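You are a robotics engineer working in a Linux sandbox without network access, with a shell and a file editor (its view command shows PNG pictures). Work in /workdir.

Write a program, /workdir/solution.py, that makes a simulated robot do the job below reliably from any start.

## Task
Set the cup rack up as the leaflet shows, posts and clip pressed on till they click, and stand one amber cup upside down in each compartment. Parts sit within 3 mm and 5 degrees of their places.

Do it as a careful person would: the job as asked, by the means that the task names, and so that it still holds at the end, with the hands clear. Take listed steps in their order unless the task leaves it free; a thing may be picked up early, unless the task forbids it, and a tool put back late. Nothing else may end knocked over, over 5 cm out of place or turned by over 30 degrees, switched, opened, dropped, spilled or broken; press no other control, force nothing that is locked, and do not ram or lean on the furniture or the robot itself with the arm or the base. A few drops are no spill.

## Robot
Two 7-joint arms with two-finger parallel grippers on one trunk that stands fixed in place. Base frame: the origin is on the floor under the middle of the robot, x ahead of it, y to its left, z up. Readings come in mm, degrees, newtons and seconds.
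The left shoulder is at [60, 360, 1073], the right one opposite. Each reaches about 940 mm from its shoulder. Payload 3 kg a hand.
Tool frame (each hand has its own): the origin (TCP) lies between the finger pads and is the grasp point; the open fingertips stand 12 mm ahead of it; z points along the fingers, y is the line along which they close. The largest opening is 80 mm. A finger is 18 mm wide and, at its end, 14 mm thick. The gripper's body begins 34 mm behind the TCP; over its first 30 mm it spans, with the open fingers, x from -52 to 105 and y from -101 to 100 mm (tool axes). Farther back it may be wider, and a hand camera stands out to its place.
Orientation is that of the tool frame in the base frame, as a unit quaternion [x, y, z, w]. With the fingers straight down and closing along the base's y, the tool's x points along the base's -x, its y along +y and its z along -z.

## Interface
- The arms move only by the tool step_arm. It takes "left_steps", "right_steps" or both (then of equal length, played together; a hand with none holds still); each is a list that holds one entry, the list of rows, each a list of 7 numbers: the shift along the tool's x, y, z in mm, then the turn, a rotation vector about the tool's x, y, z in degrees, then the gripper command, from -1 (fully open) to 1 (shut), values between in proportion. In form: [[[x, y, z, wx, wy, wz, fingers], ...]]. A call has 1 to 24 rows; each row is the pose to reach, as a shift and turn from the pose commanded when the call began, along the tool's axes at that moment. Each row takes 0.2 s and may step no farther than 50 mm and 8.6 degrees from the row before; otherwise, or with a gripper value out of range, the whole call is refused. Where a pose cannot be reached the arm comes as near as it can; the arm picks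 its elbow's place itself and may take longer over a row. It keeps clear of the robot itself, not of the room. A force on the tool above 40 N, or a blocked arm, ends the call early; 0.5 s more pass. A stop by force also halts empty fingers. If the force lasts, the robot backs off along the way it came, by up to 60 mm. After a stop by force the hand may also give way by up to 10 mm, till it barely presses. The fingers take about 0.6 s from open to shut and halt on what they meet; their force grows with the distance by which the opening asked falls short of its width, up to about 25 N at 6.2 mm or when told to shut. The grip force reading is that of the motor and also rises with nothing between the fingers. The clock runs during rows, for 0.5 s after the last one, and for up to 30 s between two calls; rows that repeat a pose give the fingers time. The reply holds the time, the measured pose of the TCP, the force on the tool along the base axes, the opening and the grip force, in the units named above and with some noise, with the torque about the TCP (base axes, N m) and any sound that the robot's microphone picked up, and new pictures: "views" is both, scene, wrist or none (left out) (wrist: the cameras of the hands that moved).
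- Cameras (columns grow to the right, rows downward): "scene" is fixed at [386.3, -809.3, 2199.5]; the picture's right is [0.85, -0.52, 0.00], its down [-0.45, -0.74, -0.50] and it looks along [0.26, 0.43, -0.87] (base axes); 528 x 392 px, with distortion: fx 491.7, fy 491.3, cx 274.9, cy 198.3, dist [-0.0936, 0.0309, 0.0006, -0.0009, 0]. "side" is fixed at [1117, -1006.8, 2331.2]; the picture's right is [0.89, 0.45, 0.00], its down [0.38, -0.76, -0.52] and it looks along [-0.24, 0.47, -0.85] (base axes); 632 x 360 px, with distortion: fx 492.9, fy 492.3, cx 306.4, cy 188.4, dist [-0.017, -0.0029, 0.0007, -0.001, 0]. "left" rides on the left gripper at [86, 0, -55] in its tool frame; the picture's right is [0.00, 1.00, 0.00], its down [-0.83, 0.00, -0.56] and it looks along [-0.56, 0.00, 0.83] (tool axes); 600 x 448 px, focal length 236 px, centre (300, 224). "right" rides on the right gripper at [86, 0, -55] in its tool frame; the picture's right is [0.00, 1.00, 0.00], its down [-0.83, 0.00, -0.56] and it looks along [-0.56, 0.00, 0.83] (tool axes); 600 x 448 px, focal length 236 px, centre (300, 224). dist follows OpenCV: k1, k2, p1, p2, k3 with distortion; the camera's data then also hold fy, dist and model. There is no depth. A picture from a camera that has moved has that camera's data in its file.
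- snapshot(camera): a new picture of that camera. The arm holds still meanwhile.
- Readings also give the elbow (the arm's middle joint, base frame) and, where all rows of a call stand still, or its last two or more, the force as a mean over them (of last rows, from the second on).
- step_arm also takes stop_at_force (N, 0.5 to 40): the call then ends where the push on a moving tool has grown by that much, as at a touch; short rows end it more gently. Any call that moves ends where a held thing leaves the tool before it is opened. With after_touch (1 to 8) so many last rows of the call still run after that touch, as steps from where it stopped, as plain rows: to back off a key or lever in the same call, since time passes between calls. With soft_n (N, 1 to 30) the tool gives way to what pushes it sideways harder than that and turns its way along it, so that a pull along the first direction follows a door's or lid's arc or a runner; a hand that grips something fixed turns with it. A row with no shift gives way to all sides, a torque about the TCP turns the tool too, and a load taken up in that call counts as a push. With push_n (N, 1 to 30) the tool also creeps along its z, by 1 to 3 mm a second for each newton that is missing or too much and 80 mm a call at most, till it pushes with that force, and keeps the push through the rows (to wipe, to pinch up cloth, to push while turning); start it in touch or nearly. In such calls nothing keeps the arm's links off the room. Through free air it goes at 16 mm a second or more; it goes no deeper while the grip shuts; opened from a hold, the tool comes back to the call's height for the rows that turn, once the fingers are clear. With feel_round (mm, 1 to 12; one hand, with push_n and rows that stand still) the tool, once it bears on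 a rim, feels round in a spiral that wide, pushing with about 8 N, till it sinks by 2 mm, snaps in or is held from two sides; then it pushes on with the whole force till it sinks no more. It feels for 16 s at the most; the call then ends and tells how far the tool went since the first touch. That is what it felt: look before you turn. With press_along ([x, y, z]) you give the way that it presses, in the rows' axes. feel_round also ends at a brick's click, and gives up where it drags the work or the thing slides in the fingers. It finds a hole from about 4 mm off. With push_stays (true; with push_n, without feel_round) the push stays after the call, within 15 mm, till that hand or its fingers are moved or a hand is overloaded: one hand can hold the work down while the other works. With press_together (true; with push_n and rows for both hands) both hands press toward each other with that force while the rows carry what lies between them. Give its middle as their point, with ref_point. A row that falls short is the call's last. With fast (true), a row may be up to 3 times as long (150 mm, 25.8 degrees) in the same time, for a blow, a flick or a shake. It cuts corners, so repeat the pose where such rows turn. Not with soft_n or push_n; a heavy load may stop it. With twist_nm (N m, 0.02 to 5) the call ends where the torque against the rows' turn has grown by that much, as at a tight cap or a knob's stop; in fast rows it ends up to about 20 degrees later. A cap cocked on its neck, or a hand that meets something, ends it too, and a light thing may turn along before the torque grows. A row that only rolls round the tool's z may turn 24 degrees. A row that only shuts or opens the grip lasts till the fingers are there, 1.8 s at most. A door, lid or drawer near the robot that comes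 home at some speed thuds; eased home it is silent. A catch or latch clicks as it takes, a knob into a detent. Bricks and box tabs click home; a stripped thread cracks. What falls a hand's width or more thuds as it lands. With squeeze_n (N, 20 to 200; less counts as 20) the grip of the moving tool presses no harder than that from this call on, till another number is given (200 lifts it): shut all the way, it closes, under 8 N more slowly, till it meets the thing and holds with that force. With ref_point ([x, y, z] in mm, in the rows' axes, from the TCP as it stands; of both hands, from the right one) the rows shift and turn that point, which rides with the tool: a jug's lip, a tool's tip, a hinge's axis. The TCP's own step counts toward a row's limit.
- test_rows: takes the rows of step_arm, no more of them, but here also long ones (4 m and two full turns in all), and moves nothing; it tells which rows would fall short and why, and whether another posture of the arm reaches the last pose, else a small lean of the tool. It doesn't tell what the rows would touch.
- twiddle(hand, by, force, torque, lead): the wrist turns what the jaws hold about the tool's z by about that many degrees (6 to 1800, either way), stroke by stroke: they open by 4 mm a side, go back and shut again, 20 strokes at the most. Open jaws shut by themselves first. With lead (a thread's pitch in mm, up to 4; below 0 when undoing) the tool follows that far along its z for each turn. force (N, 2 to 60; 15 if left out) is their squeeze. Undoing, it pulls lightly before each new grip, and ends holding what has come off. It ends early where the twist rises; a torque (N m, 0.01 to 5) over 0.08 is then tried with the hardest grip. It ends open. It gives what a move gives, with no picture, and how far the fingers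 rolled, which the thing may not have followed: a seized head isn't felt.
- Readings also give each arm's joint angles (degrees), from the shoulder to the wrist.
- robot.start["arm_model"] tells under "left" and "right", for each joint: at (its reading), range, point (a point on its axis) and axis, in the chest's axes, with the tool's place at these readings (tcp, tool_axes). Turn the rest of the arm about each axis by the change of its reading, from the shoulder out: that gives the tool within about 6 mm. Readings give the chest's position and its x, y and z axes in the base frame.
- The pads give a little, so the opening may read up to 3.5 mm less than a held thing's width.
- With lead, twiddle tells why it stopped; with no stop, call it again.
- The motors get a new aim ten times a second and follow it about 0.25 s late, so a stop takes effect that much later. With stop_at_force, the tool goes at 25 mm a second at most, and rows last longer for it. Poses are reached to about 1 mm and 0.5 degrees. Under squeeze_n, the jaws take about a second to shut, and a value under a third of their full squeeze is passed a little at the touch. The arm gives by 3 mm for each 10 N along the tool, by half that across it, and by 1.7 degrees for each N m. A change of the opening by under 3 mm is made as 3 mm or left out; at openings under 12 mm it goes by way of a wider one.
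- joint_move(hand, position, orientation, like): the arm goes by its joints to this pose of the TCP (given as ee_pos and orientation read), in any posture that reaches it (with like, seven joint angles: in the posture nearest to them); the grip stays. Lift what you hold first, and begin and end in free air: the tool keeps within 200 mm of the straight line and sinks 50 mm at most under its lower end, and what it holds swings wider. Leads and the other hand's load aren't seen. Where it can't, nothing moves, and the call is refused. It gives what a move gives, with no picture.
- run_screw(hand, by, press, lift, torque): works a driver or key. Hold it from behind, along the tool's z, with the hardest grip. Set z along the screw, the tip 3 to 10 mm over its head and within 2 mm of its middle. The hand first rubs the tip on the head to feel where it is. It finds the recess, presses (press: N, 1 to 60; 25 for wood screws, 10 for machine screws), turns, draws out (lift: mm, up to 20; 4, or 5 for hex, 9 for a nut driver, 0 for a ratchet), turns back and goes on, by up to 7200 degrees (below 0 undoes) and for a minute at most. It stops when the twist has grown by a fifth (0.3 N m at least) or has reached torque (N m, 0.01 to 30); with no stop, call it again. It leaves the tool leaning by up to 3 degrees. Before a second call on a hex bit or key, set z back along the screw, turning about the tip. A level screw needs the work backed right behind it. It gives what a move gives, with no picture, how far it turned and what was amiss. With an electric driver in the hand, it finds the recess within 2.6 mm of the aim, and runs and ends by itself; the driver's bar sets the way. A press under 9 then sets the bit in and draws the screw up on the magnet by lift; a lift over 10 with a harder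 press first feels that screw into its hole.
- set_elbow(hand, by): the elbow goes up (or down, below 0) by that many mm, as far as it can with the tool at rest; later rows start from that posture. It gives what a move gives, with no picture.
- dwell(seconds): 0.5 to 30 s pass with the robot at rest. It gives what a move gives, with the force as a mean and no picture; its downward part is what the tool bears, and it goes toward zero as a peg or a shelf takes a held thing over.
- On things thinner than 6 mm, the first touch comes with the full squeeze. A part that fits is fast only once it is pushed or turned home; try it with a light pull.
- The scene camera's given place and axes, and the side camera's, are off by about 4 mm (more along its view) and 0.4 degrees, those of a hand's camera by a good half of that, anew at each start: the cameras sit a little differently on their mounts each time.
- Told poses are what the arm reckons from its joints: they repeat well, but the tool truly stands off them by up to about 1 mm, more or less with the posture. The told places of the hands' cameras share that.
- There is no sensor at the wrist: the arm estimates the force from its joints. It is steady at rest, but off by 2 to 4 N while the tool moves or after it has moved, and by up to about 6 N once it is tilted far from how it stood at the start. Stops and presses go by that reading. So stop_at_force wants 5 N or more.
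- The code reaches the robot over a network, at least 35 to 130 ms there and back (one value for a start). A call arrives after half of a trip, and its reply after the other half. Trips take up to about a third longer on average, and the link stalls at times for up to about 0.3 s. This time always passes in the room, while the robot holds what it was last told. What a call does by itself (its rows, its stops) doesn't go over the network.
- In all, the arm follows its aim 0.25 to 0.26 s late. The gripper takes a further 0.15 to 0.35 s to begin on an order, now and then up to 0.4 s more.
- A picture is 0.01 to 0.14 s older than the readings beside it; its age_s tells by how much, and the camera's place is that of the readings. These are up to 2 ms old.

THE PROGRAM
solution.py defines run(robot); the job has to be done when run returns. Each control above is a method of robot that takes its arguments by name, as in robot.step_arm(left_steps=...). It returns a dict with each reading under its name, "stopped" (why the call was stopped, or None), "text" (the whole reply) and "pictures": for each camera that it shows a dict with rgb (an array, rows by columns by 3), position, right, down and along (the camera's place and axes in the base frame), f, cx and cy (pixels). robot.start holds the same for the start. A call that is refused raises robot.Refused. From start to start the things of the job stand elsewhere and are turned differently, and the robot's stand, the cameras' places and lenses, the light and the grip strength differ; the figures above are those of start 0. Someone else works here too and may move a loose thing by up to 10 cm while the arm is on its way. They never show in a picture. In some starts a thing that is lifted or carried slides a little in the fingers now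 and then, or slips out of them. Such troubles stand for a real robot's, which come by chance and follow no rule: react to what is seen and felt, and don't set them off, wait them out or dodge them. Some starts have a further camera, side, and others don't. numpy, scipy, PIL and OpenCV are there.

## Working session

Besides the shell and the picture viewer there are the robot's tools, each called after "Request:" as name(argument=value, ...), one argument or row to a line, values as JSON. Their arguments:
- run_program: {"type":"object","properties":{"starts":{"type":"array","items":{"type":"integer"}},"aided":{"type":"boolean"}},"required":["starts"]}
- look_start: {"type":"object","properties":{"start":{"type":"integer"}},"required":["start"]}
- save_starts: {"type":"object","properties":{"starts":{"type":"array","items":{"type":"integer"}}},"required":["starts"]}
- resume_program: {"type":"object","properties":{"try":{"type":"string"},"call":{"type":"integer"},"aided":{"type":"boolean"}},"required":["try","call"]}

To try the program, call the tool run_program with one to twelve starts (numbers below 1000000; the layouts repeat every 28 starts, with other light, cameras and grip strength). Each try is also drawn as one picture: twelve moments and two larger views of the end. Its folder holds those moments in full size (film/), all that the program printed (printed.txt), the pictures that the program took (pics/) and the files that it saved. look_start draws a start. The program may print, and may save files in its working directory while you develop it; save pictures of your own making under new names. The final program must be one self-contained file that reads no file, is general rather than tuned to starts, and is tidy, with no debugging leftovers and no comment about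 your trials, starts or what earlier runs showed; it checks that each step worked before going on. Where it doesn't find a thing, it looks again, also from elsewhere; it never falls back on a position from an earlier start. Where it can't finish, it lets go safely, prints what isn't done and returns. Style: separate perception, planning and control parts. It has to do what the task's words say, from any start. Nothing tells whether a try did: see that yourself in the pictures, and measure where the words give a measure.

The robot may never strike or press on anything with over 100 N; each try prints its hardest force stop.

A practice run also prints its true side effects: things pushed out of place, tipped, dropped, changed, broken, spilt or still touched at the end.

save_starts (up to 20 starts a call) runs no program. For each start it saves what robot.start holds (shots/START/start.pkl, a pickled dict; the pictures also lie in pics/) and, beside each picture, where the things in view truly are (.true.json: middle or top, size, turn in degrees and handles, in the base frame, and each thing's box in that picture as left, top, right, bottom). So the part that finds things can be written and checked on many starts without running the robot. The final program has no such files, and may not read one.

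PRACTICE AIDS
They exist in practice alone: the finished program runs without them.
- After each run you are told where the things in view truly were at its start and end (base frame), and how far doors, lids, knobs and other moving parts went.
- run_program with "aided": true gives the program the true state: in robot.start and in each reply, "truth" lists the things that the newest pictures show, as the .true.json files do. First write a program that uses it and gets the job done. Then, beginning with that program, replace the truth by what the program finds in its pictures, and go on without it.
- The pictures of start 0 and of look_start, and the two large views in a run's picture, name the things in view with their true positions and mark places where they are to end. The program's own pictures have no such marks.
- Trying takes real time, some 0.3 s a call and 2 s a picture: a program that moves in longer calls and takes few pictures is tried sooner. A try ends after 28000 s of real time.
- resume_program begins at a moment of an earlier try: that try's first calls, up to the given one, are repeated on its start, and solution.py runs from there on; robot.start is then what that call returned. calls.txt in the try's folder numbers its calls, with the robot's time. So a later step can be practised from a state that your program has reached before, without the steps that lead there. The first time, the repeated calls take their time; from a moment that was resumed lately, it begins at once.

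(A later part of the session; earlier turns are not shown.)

```bash
cd /workdir/dev; cat devlog.py drop2.py room.py; grep -n "TROUBLE\|FOUND\|rescue\|DROP\|STEP\|ROOM" ../runs/028_start13/log.txt | cut -c1-220 | head -120
```

```text
# ---- development logging ----
import pickle as _pk, time as _tm, sys as _sys, os as _os, traceback as _tb
np.set_printoptions(precision=1,suppress=True,linewidth=200)
_st={'n':0,'t0':_tm.time()}
def dbg(*a):
    with open('log.txt','a') as f: print(*[round(float(x),2) if isinstance(x,(float,np.floating)) else x for x in a],file=f)
def _where():
    f=_sys._getframe(2);n=[]
    while f and f.f_code.co_name!='run':
        if f.f_code.co_name not in('play','move','<listcomp>','wrapped','fill','look_from'): n.append(f.f_code.co_name)
        f=f.f_back
    return '/'.join(n[:2][::-1])
_call=Arms.call
def _c(self,control,**kw):
    r=_call(self,control,**kw);_st['n']+=1;_st['text']=r.get('text')
    side='left' if 'left_steps' in kw or kw.get('hand')=='left' else 'right';a=self[side]
    dbg(f"#{_st['n']} t{r['time']:.0f} w{_tm.time()-_st['t0']:.0f} {_where()} {side[0].upper()}",a.pose[:3,3],'g',a.gap,'F',a.force,'j',*[int(x) for x in r[side+'_joint angles'][:3]],'HEARD '+r['heard'] if r.get('heard') else '',(r['stopped'] or '')[15:130].split(';')[0],*[l for l in r['text'].split('\n') if 'out of reach' in l])
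    return r
Arms.call=_c
def _l(self):
    r=self.arms.robot.snapshot(camera=self.side)
    v=View(r["pictures"][self.side],self.side,{a.side:(a.pose,a.gap) for a in self.arms.values()},self.mount,self.gains)
    _st['n']+=1;v.n=_st['n'];v.truth=r.get('truth')
    _os.makedirs('views',exist_ok=True)
    w=_st.get('world');tag=lambda c: None if c is None else getattr(c,'side',None) or c.shape.name
    _pk.dump(dict(raw=cv2.imencode('.png',v.raw)[1],told=v.told,f=v.focal,side=v.side,hands=v.hands,mount=self.mount,gains=self.gains,truth=r.get('truth'),level=w.level,
        things=[(t.shape.name,t.pose) for t in w.things()],tags=[(tag(t.carrier),t.seat and t.seat.name) for t in w.things()]),open(f"views/{_st['n']:03d}.pkl",'wb'))
    dbg(f"#{_st['n']} look {self.side[0].upper()} {_where()}")
    return v
Arm.look=_l
_winit=World.__init__
def _wi(self,*a,**k): _winit(self,*a,**k);_st.setdefault('world',self)
World.__init__=_wi
def _after(name,show):
    f=globals().get(name)
    if f is None: return
    def wrapped(*a,**k):
        t=_tm.process_time();r=f(*a,**k);_st['cpu']=_tm.process_time()-t;show(r,*a,**k);return r
    globals()[name]=wrapped
_after('confirmed',lambda r,views,shape,place,fit,others,*a:dbg('   ','ok' if r else 'NO',shape.name,place[:3,3],round(yaw_of(place),1),'d',fit.unknowns,'s',fit.support,fit.edges,'c',*colour_share(views,shape,place,others)))
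_after('plan_transfer',lambda r,*a,**k:dbg('   plan',*((r.side,'cost',r.cost,'lean',180-tilt_of(r.leave),'roll',roll_of(r.side,r.take),roll_of(r.side,r.leave),'spare',spare_reach(r.side,r.take),spare_reach(r.side,r.leave)) if r else ['none']),'cpu',_st['cpu']))
_after('calibrate_mount',lambda r,*a:dbg('   mount',as_step(r[0]),as_step(r[1])))
_after('shift_of_mount',lambda r,*a:dbg('   mount0',as_step(r)))
def _ti(self,*a): Exception.__init__(self,*a);dbg('TROUBLE',*a);(('short' in a[0]) or a[0][0]!='t' or 'row' in a[0]) and dbg('TEXT',repr(_st.get('text')))
Trouble.__init__=_ti
_fill=Worker.fill
def _f(self,seat,*a): dbg('==',seat.name);return _fill(self,seat,*a)
Worker.fill=_f;_f.__code__=_f.__code__.replace(co_name='fill')
_holds=Seat.holds
def _h(self,own,slack=0.0):
    r=_holds(self,own,slack);e=as_step(inverse(nearest_like(self.shape,self.place,own))@own)
    if np.linalg.norm(e[:3])<25: dbg('    sits' if r else '    OFF',self.name,(own-self.place)[:3,3],e[3:])
    return r
Seat.holds=_h
_att=Job.attempt
def _a(self,words,action):
    if not words.endswith(('cup','post','divider','clip')): dbg('==',words)
    return _att(self,words,action)
Job.attempt=_a
_run=run
def run(robot):
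    try: _run(robot)
    except Exception: dbg(_tb.format_exc());raise
    finally: print('calls',_st['n'],'wall',round(_tm.time()-_st['t0']))
_gs=StraySearch.guesses
def _g(self,*a):
    r=_gs(self,*a);dbg('   guesses',self.shape.name,[getattr(v,'n',0) for v in self.views],*[f'{apply(g,self.shape.height/2*UP)} t{tilt_of(g):.0f}' for g in r[:2]]);return r
StraySearch.guesses=_g
_fd=StraySearch.find
def _fi(self,*a):
    r=_fd(self,*a);m=r is not None and apply(r,self.shape.height/2*UP)
    dbg('   FOUND',self.shape.name,[v.n for v in self.views],*(['none'] if r is None else [m,f't{tilt_of(r):.0f}','true',*{str((t['centre'],t['tilt'])) for v in self.views for t in v.truth or [] if np.linalg.norm(t['centre']-m)<30}]));return r
StraySearch.find=_fi
_after('plan_rescue',lambda r,*a:dbg('   rescue',*((r.side,r.take[:3,3],'lean',lean_of(r.take),'w',r.grasp.width,r.grasp.slack,r.grasp.skew) if r else ['none']),'cpu',_st['cpu']))


# ---- development: deliberate drops ----
import zlib as _zl
_dr={'n':0,'at':None}
_fetch=Worker.fetch
def _fe(self,seats):
    _fetch(self,seats)
    if 'rng' not in _dr:
        r=_dr['rng']=np.random.default_rng(_zl.crc32(np.asarray(self.arms.robot.start['pictures']['left']['rgb']).tobytes()))
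        _dr['which']={int(r.integers(0,2)),int(r.integers(2,4))}
    k=SEATS.index(seats[0])
    if k in _dr['which']:
        _dr['which'].discard(k);_dr['at']=_dr['rng'].uniform(*((20,130) if k<9 else (150,330)));dbg('DROP planned',seats[0].name,_dr['at'])
Worker.fetch=_fe;_fe.__code__=_fe.__code__.replace(co_name='wrapped')
_call2=Arms.call
def _c2(self,control,**kw):
    for side,arm in self.items():
        rows=kw.get(side+'_steps')
        if rows and arm.held_width and _dr['at'] is not None and 'stop_at_force' not in kw:
            rows=rows[0];run_=np.cumsum(np.linalg.norm(np.diff([[0,0,0]]+[r[:3] for r in rows],axis=0),axis=1));k=int(np.searchsorted(run_,_dr['at']))
            k=min(k,len(rows)-1);_dr['at']=None;g=1-(arm.gap+10)/40
            new=[list(rows[min(i,len(rows)-1,k+2)]) for i in range(min(k+7,24))]
            for r in new[k:k+3]: r[6]=g
            kw[side+'_steps']=[new];dbg('DROP now')
    return _call2(self,control,**kw)
Arms.call=_c2;_c2.__code__=_c2.__code__.replace(co_name='wrapped')


# ---- development: exercise make_room ----
_fetch3=Worker.fetch
_rm={'left short divider','far left cup'}
def _fr(self,seats):
    if seats[0].name in _rm:
        _rm.discard(seats[0].name);w=self.world;dbg('ROOM forced');c,x=(w.rack,630) if 'cup' in seats[0].name else (w.tray,650);self.make_room(c,shift(x-c.pose[0,3])@w.levelled(c))
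    _fetch3(self,seats)
Worker.fetch=_fr;_fr.__code__=_fr.__code__.replace(co_name='wrapped')
94:DROP planned near long divider 56.89
96:DROP now
98:TROUBLE the load slipped in the left hand
156:   FOUND long divider [72, 74, 77, 79] [650.6 156.  752.9] t90 true ([651.0, 157.0, 750.0], 90)
158:   rescue right [646.4  42.1 765. ] lean 0.03 w 44.0 15 (0, 0, 0) cpu 0.52
226:DROP planned right short divider 35.25
228:DROP now
230:TROUBLE the load slipped in the left hand
287:   FOUND short divider [149, 151, 154, 156] [782.  181.  770.9] t7 true ([782.0, 182.0, 770.0], 8)
314:ROOM forced
458:TROUBLE the load slipped in the left hand
557:ROOM forced
583:TROUBLE the rack is not where it was
599:TROUBLE the rack is not where it was
615:TROUBLE the rack is not where it was
631:TROUBLE the rack is not where it was
647:TROUBLE the rack is not where it was
663:TROUBLE the rack is not where it was
700:TROUBLE the right arm fell short
778:TROUBLE the cup is not seen in the hand
797:TROUBLE the cup is not seen in the hand
816:TROUBLE the cup is not seen in the hand
835:TROUBLE the cup is not seen in the hand
854:TROUBLE the cup is not seen in the hand
873:TROUBLE the cup is not seen in the hand
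892:TROUBLE the cup is not seen in the hand
911:TROUBLE the cup is not seen in the hand
930:TROUBLE the cup is not seen in the hand
949:TROUBLE the cup is not seen in the hand
968:TROUBLE the cup is not seen in the hand
987:TROUBLE the cup is not seen in the hand
1006:TROUBLE the cup is not seen in the hand
1025:TROUBLE the cup is not seen in the hand
1044:TROUBLE the cup is not seen in the hand
1059:TROUBLE the load slipped in the left hand
1149:TROUBLE the right arm fell short
1202:TROUBLE the cup is not seen in the hand
1221:TROUBLE the cup is not seen in the hand
1240:TROUBLE the cup is not seen in the hand
1259:TROUBLE the cup is not seen in the hand
1278:TROUBLE the cup is not seen in the hand
1297:TROUBLE the cup is not seen in the hand
1316:TROUBLE the cup is not seen in the hand
1335:TROUBLE the cup is not seen in the hand
1354:TROUBLE the cup is not seen in the hand
1373:TROUBLE the cup is not seen in the hand
1392:TROUBLE the cup is not seen in the hand
1411:TROUBLE the cup is not seen in the hand
1430:TROUBLE the cup is not seen in the hand
1449:TROUBLE the cup is not seen in the hand
1468:TROUBLE the cup is not seen in the hand
1487:TROUBLE the cup is not seen in the hand
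1506:TROUBLE the cup is not seen in the hand
1525:TROUBLE the cup is not seen in the hand
1544:TROUBLE the cup is not seen in the hand
1563:TROUBLE the cup is not seen in the hand
1582:TROUBLE the cup is not seen in the hand
1601:TROUBLE the cup is not seen in the hand
1620:TROUBLE the cup is not seen in the hand
1639:TROUBLE the cup is not seen in the hand
1658:TROUBLE the cup is not seen in the hand
1677:TROUBLE the cup is not seen in the hand
1696:TROUBLE the cup is not seen in the hand
1715:TROUBLE the cup is not seen in the hand
1734:TROUBLE the cup is not seen in the hand
1753:TROUBLE the cup is not seen in the hand
1772:TROUBLE the cup is not seen in the hand
1791:TROUBLE the cup is not seen in the hand
1810:TROUBLE the cup is not seen in the hand
1829:TROUBLE the cup is not seen in the hand
1848:TROUBLE the cup is not seen in the hand
1867:TROUBLE the cup is not seen in the hand
```

```bash
cd /workdir/dev; sed -n 555,800p ../runs/028_start13/log.txt | cut -c1-190
```

```text
    ok rack [ 697.  -122.5  740.6] -0.2 d [ 0.6  0.  -0.6  0.  -0.1  0.1] s 0.45 1784 c 0.97 0.92
    ok clip [ 584.6 -122.2  785.6] -0.3 d [ 0.2  0.5 -0.3  0.   0.  -0. ] s 0.35 214 c 0.94 1.0
ROOM forced
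   plan left cost 9.12 lean 0.0 roll -52.11 -48.3 spare 134.88 186.07 cpu 0.02
#312 t657 w753 take/go L [584.5 -52.7 850.1] g 20.8 F [-2.3  1.7 -0.6] j 38 36 0  
#313 look L make_room/take
    ok rack [ 696.6 -123.   741.4] -0.3 d [ 0.2  0.2  0.2  0.1  0.1 -0. ] s 0.36 1577 c 0.8 0.48
#314 t661 w756 lower_fingers/feel L [585.1 -52.9 799.9] g 20.8 F [-1.9  0.3  0.7] j 38 42 0  
#315 t663 w758 grip/open L [585.  -52.8 799.8] g 5.8 F [-2.   0.4  0.7] j 38 42 0  
#316 t665 w763 make_room/drag L [518.4 -53.2 799.9] g 5.8 F [ 0.7  1.4 -0.8] j 42 35 0  
#317 t667 w765 release/open L [518.5 -53.2 799.9] g 17.0 F [-0.9  0.8  0. ] j 42 35 0  
#318 t669 w766 drag/release L [518.5 -53.3 859.5] g 17.0 F [-2.8  0.9 -0.5] j 42 28 0  
#319 look L make_room/drag
    ok rack [ 630.7 -122.2  741.2] 0.3 d [0.7 1.  0.  0.  0.1 0.6] s 0.37 1697 c 0.65 0.53
   plan right cost 0.8 lean 0.14 roll 27.84 3.59 spare 170.57 84.8 cpu 0.36
#320 t673 w770 clear_way/park L [641.2 430.4 999.9] g 17.0 F [-3.2 -0.2  0.2] j 20 12 -29  
#321 t676 w771 take/go R [ 694.6 -336.5  881.6] g 61.8 F [-0.8 -0.3  0.1] j -29 34 34  
#322 look R fetch/take
    ok cup [ 695.1 -336.7  749.5] -0.0 d [ 0.5 -0.5 -0.1  0.   0.  -0. ] s 0.42 152 c 0.64 1.0
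#323 t679 w774 lower_fingers/feel R [ 695.6 -336.1  831.8] g 61.8 F [-1.2 -1.7 -0.6] j -28 39 32  
#324 t681 w777 grip/open R [ 695.6 -336.1  831.8] g 47.4 F [-1.2 -1.7 -0.7] j -28 39 32  
#325 t683 w778 fetch/rise R [ 695.4 -336.   856.7] g 47.4 F [-1.  -0.1 -0.8] j -29 36 33  
   plan left cost 9.16 lean 0.0 roll -47.7 -51.77 spare 185.46 137.37 cpu 0.01
== drawing the rack near
#326 t686 w781 draw_near/park R [ 639.7 -429.9 1000.5] g 47.4 F [-1.5  1.  -0.2] j -40 12 34  
#327 t690 w784 take/go L [517.2 -52.3 849.1] g 20.8 F [-2.4  0.3  0.2] j 42 29 0  
#328 look L draw_near/take
    NO rack [ 630.8 -122.1  741.2] 0.4 d [ 0.   0.1 -0.   0.1  0.1  0. ] s 0.37 1540 c 0.61 0.47
TROUBLE the rack is not where it was
== looking again
#329 t691 w787 back_off/open R [ 640.2 -429.5 1000.2] g 47.4 F [ 0.2 -0.9  0. ] j -40 12 34  
#330 t693 w789 back_off/rise L [517.2 -52.2 905.8] g 20.8 F [-0.2  1.6 -0.7] j 42 23 0  
#331 t696 w793 clear_way/park L [ 640.2  430.5 1000.2] g 20.8 F [-1.5  2.   0.2] j 20 11 -28  
#332 t700 w796 stand_by/go R [ 574.3 -134.8  993.6] g 47.4 F [-1.1 -1.1  0.2] j -20 16 46  
#333 look R review_carrier/overviews
#334 t703 w800 stand_by/go R [ 608.3 -176.9  993.5] g 47.4 F [-0.9  0.1  0.2] j -27 20 51  
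#335 look R review_carrier/overviews
    ok rack [ 631.1 -120.9  741.3] 0.4 d [ 0.4  1.2  0.1  0.  -0.2  0.1] s 0.35 3434 c 0.7 0.66
   plan left cost 9.16 lean 0.0 roll -47.61 -51.77 spare 186.56 137.37 cpu 0.01
== drawing the rack near
#336 t713 w815 draw_near/park R [ 640.7 -430.2 1000.8] g 47.4 F [-1.1  0.3 -1.1] j -42 12 37  
#337 t716 w819 take/go L [518.4 -51.9 850.6] g 20.8 F [-1.8  0.9 -0.5] j 42 29 0  
#338 look L draw_near/take
    NO rack [ 631.3 -122.2  741.4] 0.4 d [ 0.1 -1.3  0.2  0.1  0.1 -0.1] s 0.36 1581 c 0.57 0.5
TROUBLE the rack is not where it was
== looking again
#339 t718 w821 back_off/open R [ 640.7 -429.9 1000.8] g 47.4 F [-0.3 -1.3  0.6] j -42 12 37  
#340 t720 w823 back_off/rise L [518.  -51.7 906.2] g 20.8 F [-1.7  1.8 -1. ] j 41 23 0  
#341 t724 w826 clear_way/park L [639.9 430.6 999.7] g 20.8 F [-1.9  0.9 -1.7] j 20 11 -28  
#342 t727 w830 stand_by/go R [577.4 -98.7 994. ] g 47.4 F [-0.7 -1.1 -0.7] j -19 19 47  
#343 look R review_carrier/overviews
#344 t730 w833 stand_by/go R [ 581.  -152.   993.7] g 47.4 F [-0.1 -0.1 -1.1] j -27 18 53  
#345 look R review_carrier/overviews
    ok rack [ 631.1 -121.1  741.4] 0.4 d [-0. -0. -0. -0.  0. -0.] s 0.34 3660 c 0.67 0.69
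   plan left cost 9.16 lean 0.0 roll -47.66 -51.77 spare 186.29 137.37 cpu 0.01
== drawing the rack near
#346 t740 w849 draw_near/park R [ 642.3 -430.   999.4] g 47.4 F [-0.3  0.9 -0.7] j -46 14 41  
#347 t744 w853 take/go L [517.8 -51.2 848.5] g 20.8 F [-0.5  1.4  0.1] j 42 29 0  
#348 look L draw_near/take
    NO rack [ 630.9 -121.8  741.2] 0.4 d [-0.2 -0.7 -0.   0.1  0.2 -0. ] s 0.37 1529 c 0.62 0.5
TROUBLE the rack is not where it was
== looking again
#349 t745 w855 back_off/open R [ 642.3 -430.1  999.2] g 47.4 F [ 0.  -0.2 -0.9] j -46 14 41  
#350 t747 w857 back_off/rise L [518.2 -51.4 906.3] g 20.8 F [-2.7  0.2 -0.1] j 41 23 0  
#351 t750 w860 clear_way/park L [ 640.6  430.4 1001.2] g 20.8 F [-2.2  2.  -0.5] j 20 12 -28  
#352 t754 w864 stand_by/go R [ 571.8 -113.9  993.4] g 47.4 F [ 0.  -0.7 -1.9] j -22 18 50  
#353 look R review_carrier/overviews
#354 t757 w867 stand_by/go R [ 595.7 -168.1  993.6] g 47.4 F [-1.5 -0.1  0.6] j -30 21 56  
#355 look R review_carrier/overviews
    ok rack [ 631.1 -120.8  741.3] 0.4 d [ 0.  0. -0.  0. -0. -0.] s 0.37 3550 c 0.69 0.69
   plan left cost 9.16 lean 0.0 roll -47.67 -51.77 spare 186.56 137.37 cpu 0.01
== drawing the rack near
#356 t767 w885 draw_near/park R [ 640.5 -429.6  999.6] g 46.7 F [-0.7 -0.3  0.6] j -50 14 45  
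#357 t771 w888 take/go L [518.1 -51.3 848.7] g 20.8 F [-2.1  0.6 -0.2] j 41 29 0  
#358 look L draw_near/take
    NO rack [ 630.9 -121.8  741.4] 0.4 d [-0.2 -1.   0.2  0.1  0.1  0. ] s 0.36 1550 c 0.63 0.48
TROUBLE the rack is not where it was
== looking again
#359 t772 w891 back_off/open R [ 641.1 -429.9  999.9] g 46.7 F [-1.2  0.1  1.2] j -50 14 45  
#360 t774 w892 back_off/rise L [518.1 -51.6 905.7] g 20.8 F [-1.8 -1.7  0. ] j 41 23 0  
#361 t778 w896 clear_way/park L [ 641.2  430.1 1001.8] g 20.8 F [-2.3  1.6 -0.2] j 20 11 -28  
#362 t781 w900 stand_by/go R [ 574.5 -133.4  993. ] g 46.4 F [-1.5 -0.8 -0.1] j -27 19 54  
#363 look R review_carrier/overviews
#364 t784 w903 stand_by/go R [ 608.4 -175.6  993.7] g 46.4 F [-1.9 -0.3  0.6] j -34 24 60  
#365 look R review_carrier/overviews
    ok rack [ 630.8 -120.7  741.3] 0.4 d [ 0.  0. -0.  0.  0.  0.] s 0.34 3430 c 0.7 0.66
   plan left cost 9.16 lean 0.0 roll -47.66 -51.77 spare 186.76 137.37 cpu 0.01
== drawing the rack near
#366 t794 w920 draw_near/park R [ 641.5 -430.1  998.6] g 46.4 F [-1.6 -1.3  0.7] j -52 15 48  
#367 t798 w924 take/go L [516.1 -51.1 847.3] g 20.8 F [-1.8  0.8 -0.2] j 42 29 0  
#368 look L draw_near/take
    NO rack [ 630.8 -121.8  741.4] 0.4 d [ 0.  -1.   0.2  0.1  0.1  0. ] s 0.36 1506 c 0.63 0.52
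TROUBLE the rack is not where it was
== looking again
#369 t799 w926 back_off/open R [ 641.6 -429.8  999.3] g 46.4 F [-0.6 -1.6  0. ] j -52 15 47  
#370 t801 w928 back_off/rise L [515.9 -50.8 906.6] g 20.8 F [-2.6  1.7 -0.4] j 41 23 0  
#371 t805 w932 clear_way/park L [640.4 431.  998.5] g 20.8 F [-1.8  0.8 -0.6] j 19 12 -27  
#372 t809 w936 stand_by/go R [575.4 -98.4 993.5] g 46.4 F [-0.7 -1.  -0.7] j -24 21 53  
#373 look R review_carrier/overviews
#374 t811 w939 stand_by/go R [ 580.8 -152.7  993.4] g 46.1 F [-0.8 -0.2 -0.2] j -34 22 61  
#375 look R review_carrier/overviews
    ok rack [ 630.9 -121.1  741.6] 0.4 d [ 0.1 -0.3  0.2  0.  -0.   0. ] s 0.34 3681 c 0.64 0.67
   plan left cost 9.16 lean 0.0 roll -47.6 -51.77 spare 186.51 137.37 cpu 0.01
== drawing the rack near
#376 t821 w955 draw_near/park R [ 641.9 -429.8  998.7] g 46.1 F [-1.  -0.6  0.2] j -54 16 50  
#377 t825 w959 take/go L [520.5 -51.6 848.1] g 20.8 F [-1.9  1.5 -0.2] j 41 29 0  
#378 look L draw_near/take
    NO rack [ 630.9 -122.   741.4] 0.3 d [ 0.  -1.   0.2  0.1  0.1 -0. ] s 0.36 1568 c 0.66 0.52
TROUBLE the rack is not where it was
== looking again
#379 t826 w961 back_off/open R [ 641.8 -429.7  998.5] g 46.1 F [-0.2 -0.5  0.6] j -56 17 52  
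#380 t828 w963 back_off/rise L [520.6 -51.  905.8] g 20.8 F [-2.7 -0.4 -1.3] j 41 23 0  
#381 t832 w967 clear_way/park L [639.8 430.6 998.1] g 20.8 F [-1.   0.2 -1.1] j 18 11 -26  
#382 t836 w971 stand_by/go R [ 571.4 -113.5  994.9] g 46.1 F [-0.3 -0.4 -1.2] j -29 21 58  
#383 look R review_carrier/overviews
#384 t838 w974 stand_by/go R [ 595.1 -168.3  994.2] g 46.1 F [-1.1  0.1  0.4] j -37 25 64  
#385 look R review_carrier/overviews
    ok rack [ 631.5 -120.8  741.1] 0.4 d [ 0.6  0.3 -0.4  0.  -0.2 -0. ] s 0.33 3510 c 0.7 0.67
   plan left cost 9.16 lean 0.0 roll -47.6 -51.77 spare 186.71 137.37 cpu 0.01
#386 t848 w990 hand_over/park L [640.3 430.  999.8] g 66.9 F [-1.5  0.7  0.5] j 19 11 -27  
#387 t852 w995 hand_over/go R [739.5 -14.9 955.4] g 46.1 F [-0.5 -1.5 -0.1] j -16 51 49  
#388 t856 w999 attempt/hand_over L [739.3  57.8 967.1] g 66.9 F [-1.5  0.   3.6] j 14 36 2  
#389 look R attempt/hand_over
#390 look L attempt/hand_over
    ok cup [739.9  43.9 896.2] -90.1 d [ 0.  0.  0.  0.  0. -0.] s 0.33 250 c 0.95 1.0
#391 t860 w1004 hand_over/feel L [739.8  17.7 923.5] g 66.9 F [-2.2  0.2  4. ] j 15 42 5  
#392 t863 w1006 grip/open L [739.7  17.6 923.5] g 50.9 F [-2.1 -0.1  3.2] j 15 42 5  
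#393 t864 w1008 hand_over/open R [740.  -15.5 955.7] g 58.2 F [-2.1 -1.1 -0.7] j -17 52 50  
#394 t867 w1010 attempt/hand_over R [ 739.2 -107.2 1047.4] g 58.2 F [-1.9 -1.9 -0.9] j -30 41 55  
#395 t870 w1013 hand_over/park R [ 641.8 -430.4 1000.1] g 58.2 F [-1.2  0.5  0.5] j -59 18 55  
   plan right cost 9.34 lean 0.0 roll 70.29 72.19 spare 312.75 252.87 cpu 0.01
#396 t872 w1015 hand_over/park R [ 639.9 -429.7  999.7] g 62.1 F [-1.  -0.2  0.5] j -59 17 55  
#397 t874 w1018 hand_over/go L [682.7 133.9 874.2] g 50.9 F [-1.1  0.   2.3] j 11 30 6  
#398 t879 w1022 attempt/hand_over R [713.1  68.  949.1] g 62.1 F [-1.3 -1.5 -0.6] j -2 63 48  
#399 look L attempt/hand_over
#400 look R attempt/hand_over
    ok cup [671.7 158.7 848.2] -64.8 d [ 0. -0.  0.  0.  0. -0.] s 0.34 208 c 0.83 0.97
#401 t884 w1027 hand_over/feel R [696.7 106.1 906.3] g 62.1 F [-1.3 -1.3 -1.1] j 1 67 47  
#402 t886 w1030 grip/open R [696.4 105.7 906.3] g 47.0 F [-1.9 -1.9 -1.1] j 1 67 47  
#403 t887 w1031 hand_over/open L [683.4 134.1 874.2] g 62.7 F [-3.5 -0.3  2.3] j 11 30 6  
#404 t890 w1034 attempt/hand_over L [644.5 217.6 965.8] g 62.7 F [-1.9 -1.   1.2] j 6 11 2  
#405 t893 w1036 hand_over/park L [640.4 430.2 999.7] g 62.7 F [-0.8  1.1 -0.7] j 9 10 -17  
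   plan left cost 9.16 lean 0.0 roll -47.6 -51.77 spare 186.71 137.37 cpu 0.01
#406 t894 w1038 hand_over/park L [ 640.5  429.9 1000.4] g 66.9 F [ 0.2  0.2 -0.2] j 9 10 -17  
#407 t896 w1039 hand_over/go R [692.7 104.5 905.7] g 47.0 F [-0.9 -1.3 -0.7] j 16 79 44   right hand out of reach, approached as far as the arm can: row 6 (row 6: the arm is stretched; short
TROUBLE the right arm fell short
TEXT "time: 896.2\nleft_ee_pos: [640.4, 430.0, 1000.3]\nleft_orientation: [0.002, 1.0, 0.0, 0.002]\nleft_wrist_force: [-1.1, 1.0, -0.3]\nleft_wrist_torque: [-0.04, -0.02, 0.14]\nleft_finger_
== looking again
#408 t897 w1040 back_off/open R [692.9 104.6 905.9] g 47.0 F [-0.8 -1.4 -0.7] j 16 79 44  
#409 t901 w1044 stand_by/go R [ 574.7 -134.2  992.2] g 47.0 F [ 0.8 -0.4  0.4] j -17 16 43  
#410 look R review_carrier/overviews
#411 t904 w1047 stand_by/go R [ 608.9 -175.4  994.2] g 47.0 F [-0.5 -0.6 -0.2] j -23 19 48  
#412 look R review_carrier/overviews
    ok rack [ 630.9 -120.6  741.6] 0.4 d [-0. -0.  0.  0.  0.  0.] s 0.35 3431 c 0.71 0.66
   plan left cost 9.16 lean 0.0 roll -47.66 -51.77 spare 186.47 137.37 cpu 0.01
#413 t913 w1066 hand_over/park L [ 639.7  430.3 1000.5] g 66.9 F [-3.2  0.8 -1.1] j 9 10 -17  
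#414 t918 w1071 hand_over/go R [681.1 104.  903.5] g 47.0 F [-1.1 -1.2  0.1] j -13 66 56  
#415 t923 w1075 attempt/hand_over L [715.9 174.2 920.3] g 66.9 F [-1.   1.5  2.6] j -1 43 9  
#416 look R attempt/hand_over
#417 look L attempt/hand_over
    ok cup [705.7 157.5 845.2] 165.6 d [ 0. -0.  0.  0. -0.  0.] s 0.26 260 c 0.94 1.0
#418 t927 w1080 hand_over/feel L [696.7 138.4 877.8] g 66.9 F [-1.1 -1.   2.2] j 0 44 10  
#419 t928 w1081 grip/open L [696.7 138.6 877.9] g 51.5 F [-1.6 -0.4  2.4] j 0 44 10  
#420 t930 w1083 hand_over/open R [681.2 104.  903.5] g 58.9 F [-1.  -1.3  0.3] j -13 67 57  
#421 t933 w1085 attempt/hand_over R [642.4  20.3 995.2] g 58.9 F [-1.1 -2.   0.7] j -35 55 70  
#422 t936 w1088 hand_over/park R [ 641.1 -220.6  997.4] g 58.9 F [-1.  -0.3  0.2] j -44 26 63  
#423 t940 w1091 hand_over/park R [ 639.9 -429.7 1000.3] g 58.9 F [-1.5 -0.1  0.3] j -50 14 45  
   plan right cost 9.34 lean 0.0 roll 70.32 72.19 spare 312.42 252.87 cpu 0.01
#424 t941 w1092 hand_over/park R [ 640.4 -429.8 1000.6] g 62.1 F [-0.5  0.9  0.9] j -50 14 45  
#425 t945 w1096 hand_over/go L [ 683.  -102.9  877.1] g 51.5 F [-1.5  0.1  1.5] j 25 45 16  
#426 t949 w1099 attempt/hand_over R [ 715.3 -174.8  944.5] g 62.1 F [-0.9 -1.8 -0.3] j -25 48 42  
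#427 look L attempt/hand_over
#428 look R attempt/hand_over
    ok cup [673.7 -83.3 845.3] -144.2 d [ 0. -0.  0.  0. -0. -0.] s 0.28 223 c 0.92 1.0
#429 t954 w1104 hand_over/feel R [ 698.8 -137.3  902.7] g 62.1 F [-1.  -1.6 -1.3] j -23 51 43  
#430 t956 w1106 grip/open R [ 698.6 -136.9  902.6] g 47.0 F [-1.2 -1.7  0.2] j -23 51 43  
#431 t957 w1107 hand_over/open L [ 682.9 -103.3  877.1] g 63.4 F [-2.7  0.2  1.9] j 25 45 16  
#432 t960 w1110 attempt/hand_over L [643.7 -19.8 969. ] g 63.4 F [-1.5 -1.1  1.5] j 17 24 18  
#433 t963 w1113 hand_over/park L [642.4 430.3 999.6] g 63.4 F [-2.8  1.5  0. ] j 11 11 -18  
   plan left cost 24.26 lean 15.0 roll -53.84 -57.79 spare 218.12 166.59 cpu 0.03
#434 t965 w1114 hand_over/park L [ 639.8  429.8 1000.2] g 66.6 F [-1.1  1.2  0.1] j 11 10 -18  
#435 t968 w1117 hand_over/go R [719.3 -19.3 949.2] g 47.0 F [-1.7 -1.2 -0.9] j -17 54 53  
#436 t971 w1120 hand_over/go R [738.9 104.4 905.2] g 47.0 F [-1.8 -1.1 -1.3] j -7 73 60  
#437 t976 w1123 attempt/hand_over L [739.4 177.7 916.6] g 66.6 F [-1.3 -0.4  2.8] j 1 37 6  
#438 look R attempt/hand_over
#439 look L attempt/hand_over
    ok cup [740.2 163.9 847.7] -10.4 d [-0.  0. -0.  0. -0. -0.] s 0.28 263 c 0.94 1.0
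#440 t980 w1128 hand_over/feel L [741.1 136.8 875.5] g 66.6 F [-1.3  0.2  2.3] j 5 42 6  
#441 t981 w1129 grip/open L [740.7 136.7 875.5] g 51.5 F [-4.3  1.   2.3] j 5 42 6  
#442 t983 w1131 hand_over/open R [738.8 105.1 905.4] g 58.9 F [-0.9 -1.7 -0.7] j -7 73 60  
#443 t986 w1133 attempt/hand_over R [739.4  12.8 997.6] g 58.9 F [-1.6 -0.7 -1.3] j -22 62 66  
#444 t989 w1136 hand_over/park R [ 641.3 -430.7 1000. ] g 58.9 F [-1.2  0.1  0.3] j -58 17 54  
   plan right cost 9.34 lean 0.0 roll 70.32 72.19 spare 312.42 252.87 cpu 0.01
#445 t991 w1137 hand_over/park R [ 640.5 -429.6  999.4] g 62.1 F [-0.5 -0.6  1.1] j -58 17 54  
#446 t995 w1141 hand_over/go L [ 682.9 -106.2  875.2] g 51.2 F [-2.4  0.2  1.8] j 26 45 14  
#447 t999 w1144 attempt/hand_over R [ 713.8 -172.4  946.5] g 62.1 F [-1.2 -0.7  0.5] j -27 50 46  
#448 look L attempt/hand_over
#449 look R attempt/hand_over
    ok cup [671.5 -80.5 848.5] 14.2 d [-0. -0. -0.  0. -0.  0.] s 0.31 208 c 0.88 0.94
#450 t1003 w1149 hand_over/feel R [ 696.2 -133.5  906.4] g 62.1 F [-0.2 -1.6 -0.6] j -26 52 47  
#451 t1005 w1151 grip/open R [ 696.  -133.6  906.4] g 46.7 F [-0.8 -1.7 -0.3] j -26 52 47  
#452 t1006 w1152 hand_over/open L [ 683.1 -106.1  875.2] g 63.0 F [-2.6 -0.2  3.5] j 26 45 14  
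#453 t1009 w1155 attempt/hand_over L [644.  -21.8 966.6] g 63.0 F [-0.6 -0.2  1.5] j 20 24 14  
#454 t1013 w1157 hand_over/park L [ 639.4  430.2 1000.7] g 63.0 F [-1.2  1.4 -0.2] j 14 11 -22  
   plan none cpu 0.03
#455 t1014 w1159 hand_over/park L [ 640.3  429.  1000.8] g 67.2 F [-1.1  0.1  0.9] j 14 11 -22  
#456 t1017 w1161 hand_over/go R [740.2 -15.7 956.5] g 46.7 F [-1.9 -1.  -0.9] j -17 52 50  
#457 t1021 w1165 attempt/hand_over L [740.6  58.  966.4] g 67.2 F [ 0.6 -0.2  2.2] j 11 37 5  
#458 look R attempt/hand_over
#459 look L attempt/hand_over
    ok cup [741.   43.4 896.2] 11.5 d [-0.  -0.2 -0.6 -0.1 -0.1  1.2] s 0.29 258 c 0.96 1.0
#460 t1026 w1171 hand_over/feel L [740.9  15.4 923.3] g 67.2 F [-1.2  1.4  2.4] j 16 43 4  
#461 t1028 w1173 grip/open L [741.   15.6 923.1] g 51.2 F [-1.6  1.   2.6] j 16 43 4  
#462 t1030 w1174 hand_over/open R [740.2 -15.6 956.2] g 58.6 F [-2.  -1.6 -0.2] j -17 52 50  
#463 t1032 w1177 attempt/hand_over R [ 740.3 -107.9 1047.6] g 58.6 F [-1.3 -1.2 -1. ] j -31 43 56  
#464 t1035 w1179 hand_over/park R [ 641.3 -430.1  999. ] g 58.6 F [-0.6  0.2 -0.2] j -59 18 56  
   plan right cost 9.34 lean 0.0 roll 70.32 72.19 spare 312.42 252.87 cpu 0.01
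#465 t1037 w1181 hand_over/park R [ 639.9 -430.5 1000.4] g 61.4 F [ 0.3 -0.6  1.6] j -59 17 56  
#466 t1040 w1183 hand_over/go L [690.4 134.8 873.6] g 51.2 F [-1.3  0.4  2.9] j 6 35 6  
#467 t1044 w1187 attempt/hand_over R [688.5  62.5 947.5] g 61.4 F [-1.7 -1.6 -0.1] j -22 66 67  
#468 look L attempt/hand_over
#469 look R attempt/hand_over
    NO cup [675.2 239.5 779.6] -8.8 d [ 0.7  1.8 -0.8  0.1 -0.4 -0.6] s 0.04 114 c 0.5 0.69
TROUBLE the cup is not seen in the hand
#470 t1047 w1191 hand_over/open R [688.5  62.7 947.6] g 73.6 F [-1.9 -1.6 -0.8] j -21 66 67  
#471 t1050 w1194 attempt/hand_over R [ 689.5  -28.8 1039.8] g 73.6 F [-1.8 -0.8 -0.6] j -38 59 77  
#472 t1053 w1197 hand_over/park R [ 638.7 -430.6  998.6] g 73.6 F [-1.   1.1  1.2] j -61 19 58  
== looking again
#473 t1054 w1198 back_off/open L [690.2 134.4 873.7] g 51.2 F [-1.1  0.7  2.5] j 6 35 6  
#474 t1056 w1199 back_off/rise L [689.9 134.4 906.4] g 51.2 F [ 0.2 -0.3  2.6] j 6 31 5  
#475 t1059 w1202 stand_by/go L [626.9 -62.  994.2] g 51.2 F [-1.1  1.5 -3.2] j 46 37 -11  
#476 look L review_carrier/overviews
#477 t1061 w1205 stand_by/go L [580.3 -91.1 993.5] g 51.2 F [-2.3  2.2 -2.5] j 54 36 -18  
#478 look L review_carrier/overviews
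    ok rack [ 630.2 -122.8  741.7] 0.3 d [-0.8 -2.2  0.2 -0.2  0.1 -0.1] s 0.29 3542 c 0.56 0.73
   plan right cost 9.34 lean 0.0 roll 70.35 72.19 spare 313.2 252.87 cpu 0.01
#479 t1071 w1221 hand_over/park R [ 640.  -429.4 1000.6] g 61.4 F [-0.7 -0.4 -0.2] j -61 18 58  
#480 t1074 w1224 hand_over/go L [689.  135.4 874.5] g 51.2 F [-0.8  0.5  2.4] j 7 34 5  
#481 t1079 w1228 attempt/hand_over R [689.7  62.  945.5] g 61.4 F [-0.9 -0.9  0.1] j -22 67 67  
#482 look L attempt/hand_over
#483 look R attempt/hand_over
    NO cup [711.1  21.5 976.2] -176.6 d [ 0.  -1.8 -0.4  0.3  0.1  0.3] s 0.04 133 c 0.51 0.97
TROUBLE the cup is not seen in the hand
#484 t1081 w1232 hand_over/open R [689.8  61.9 945.6] g 73.6 F [-0.8 -0.7  0. ] j -22 67 67  
#485 t1084 w1234 attempt/hand_over R [ 690.   -29.7 1037.9] g 73.6 F [-0.2 -1.  -2.2] j -38 60 78  
#486 t1088 w1237 hand_over/park R [ 639.6 -429.9 1001.7] g 73.6 F [-1.5  0.2  1.1] j -62 19 59  
```

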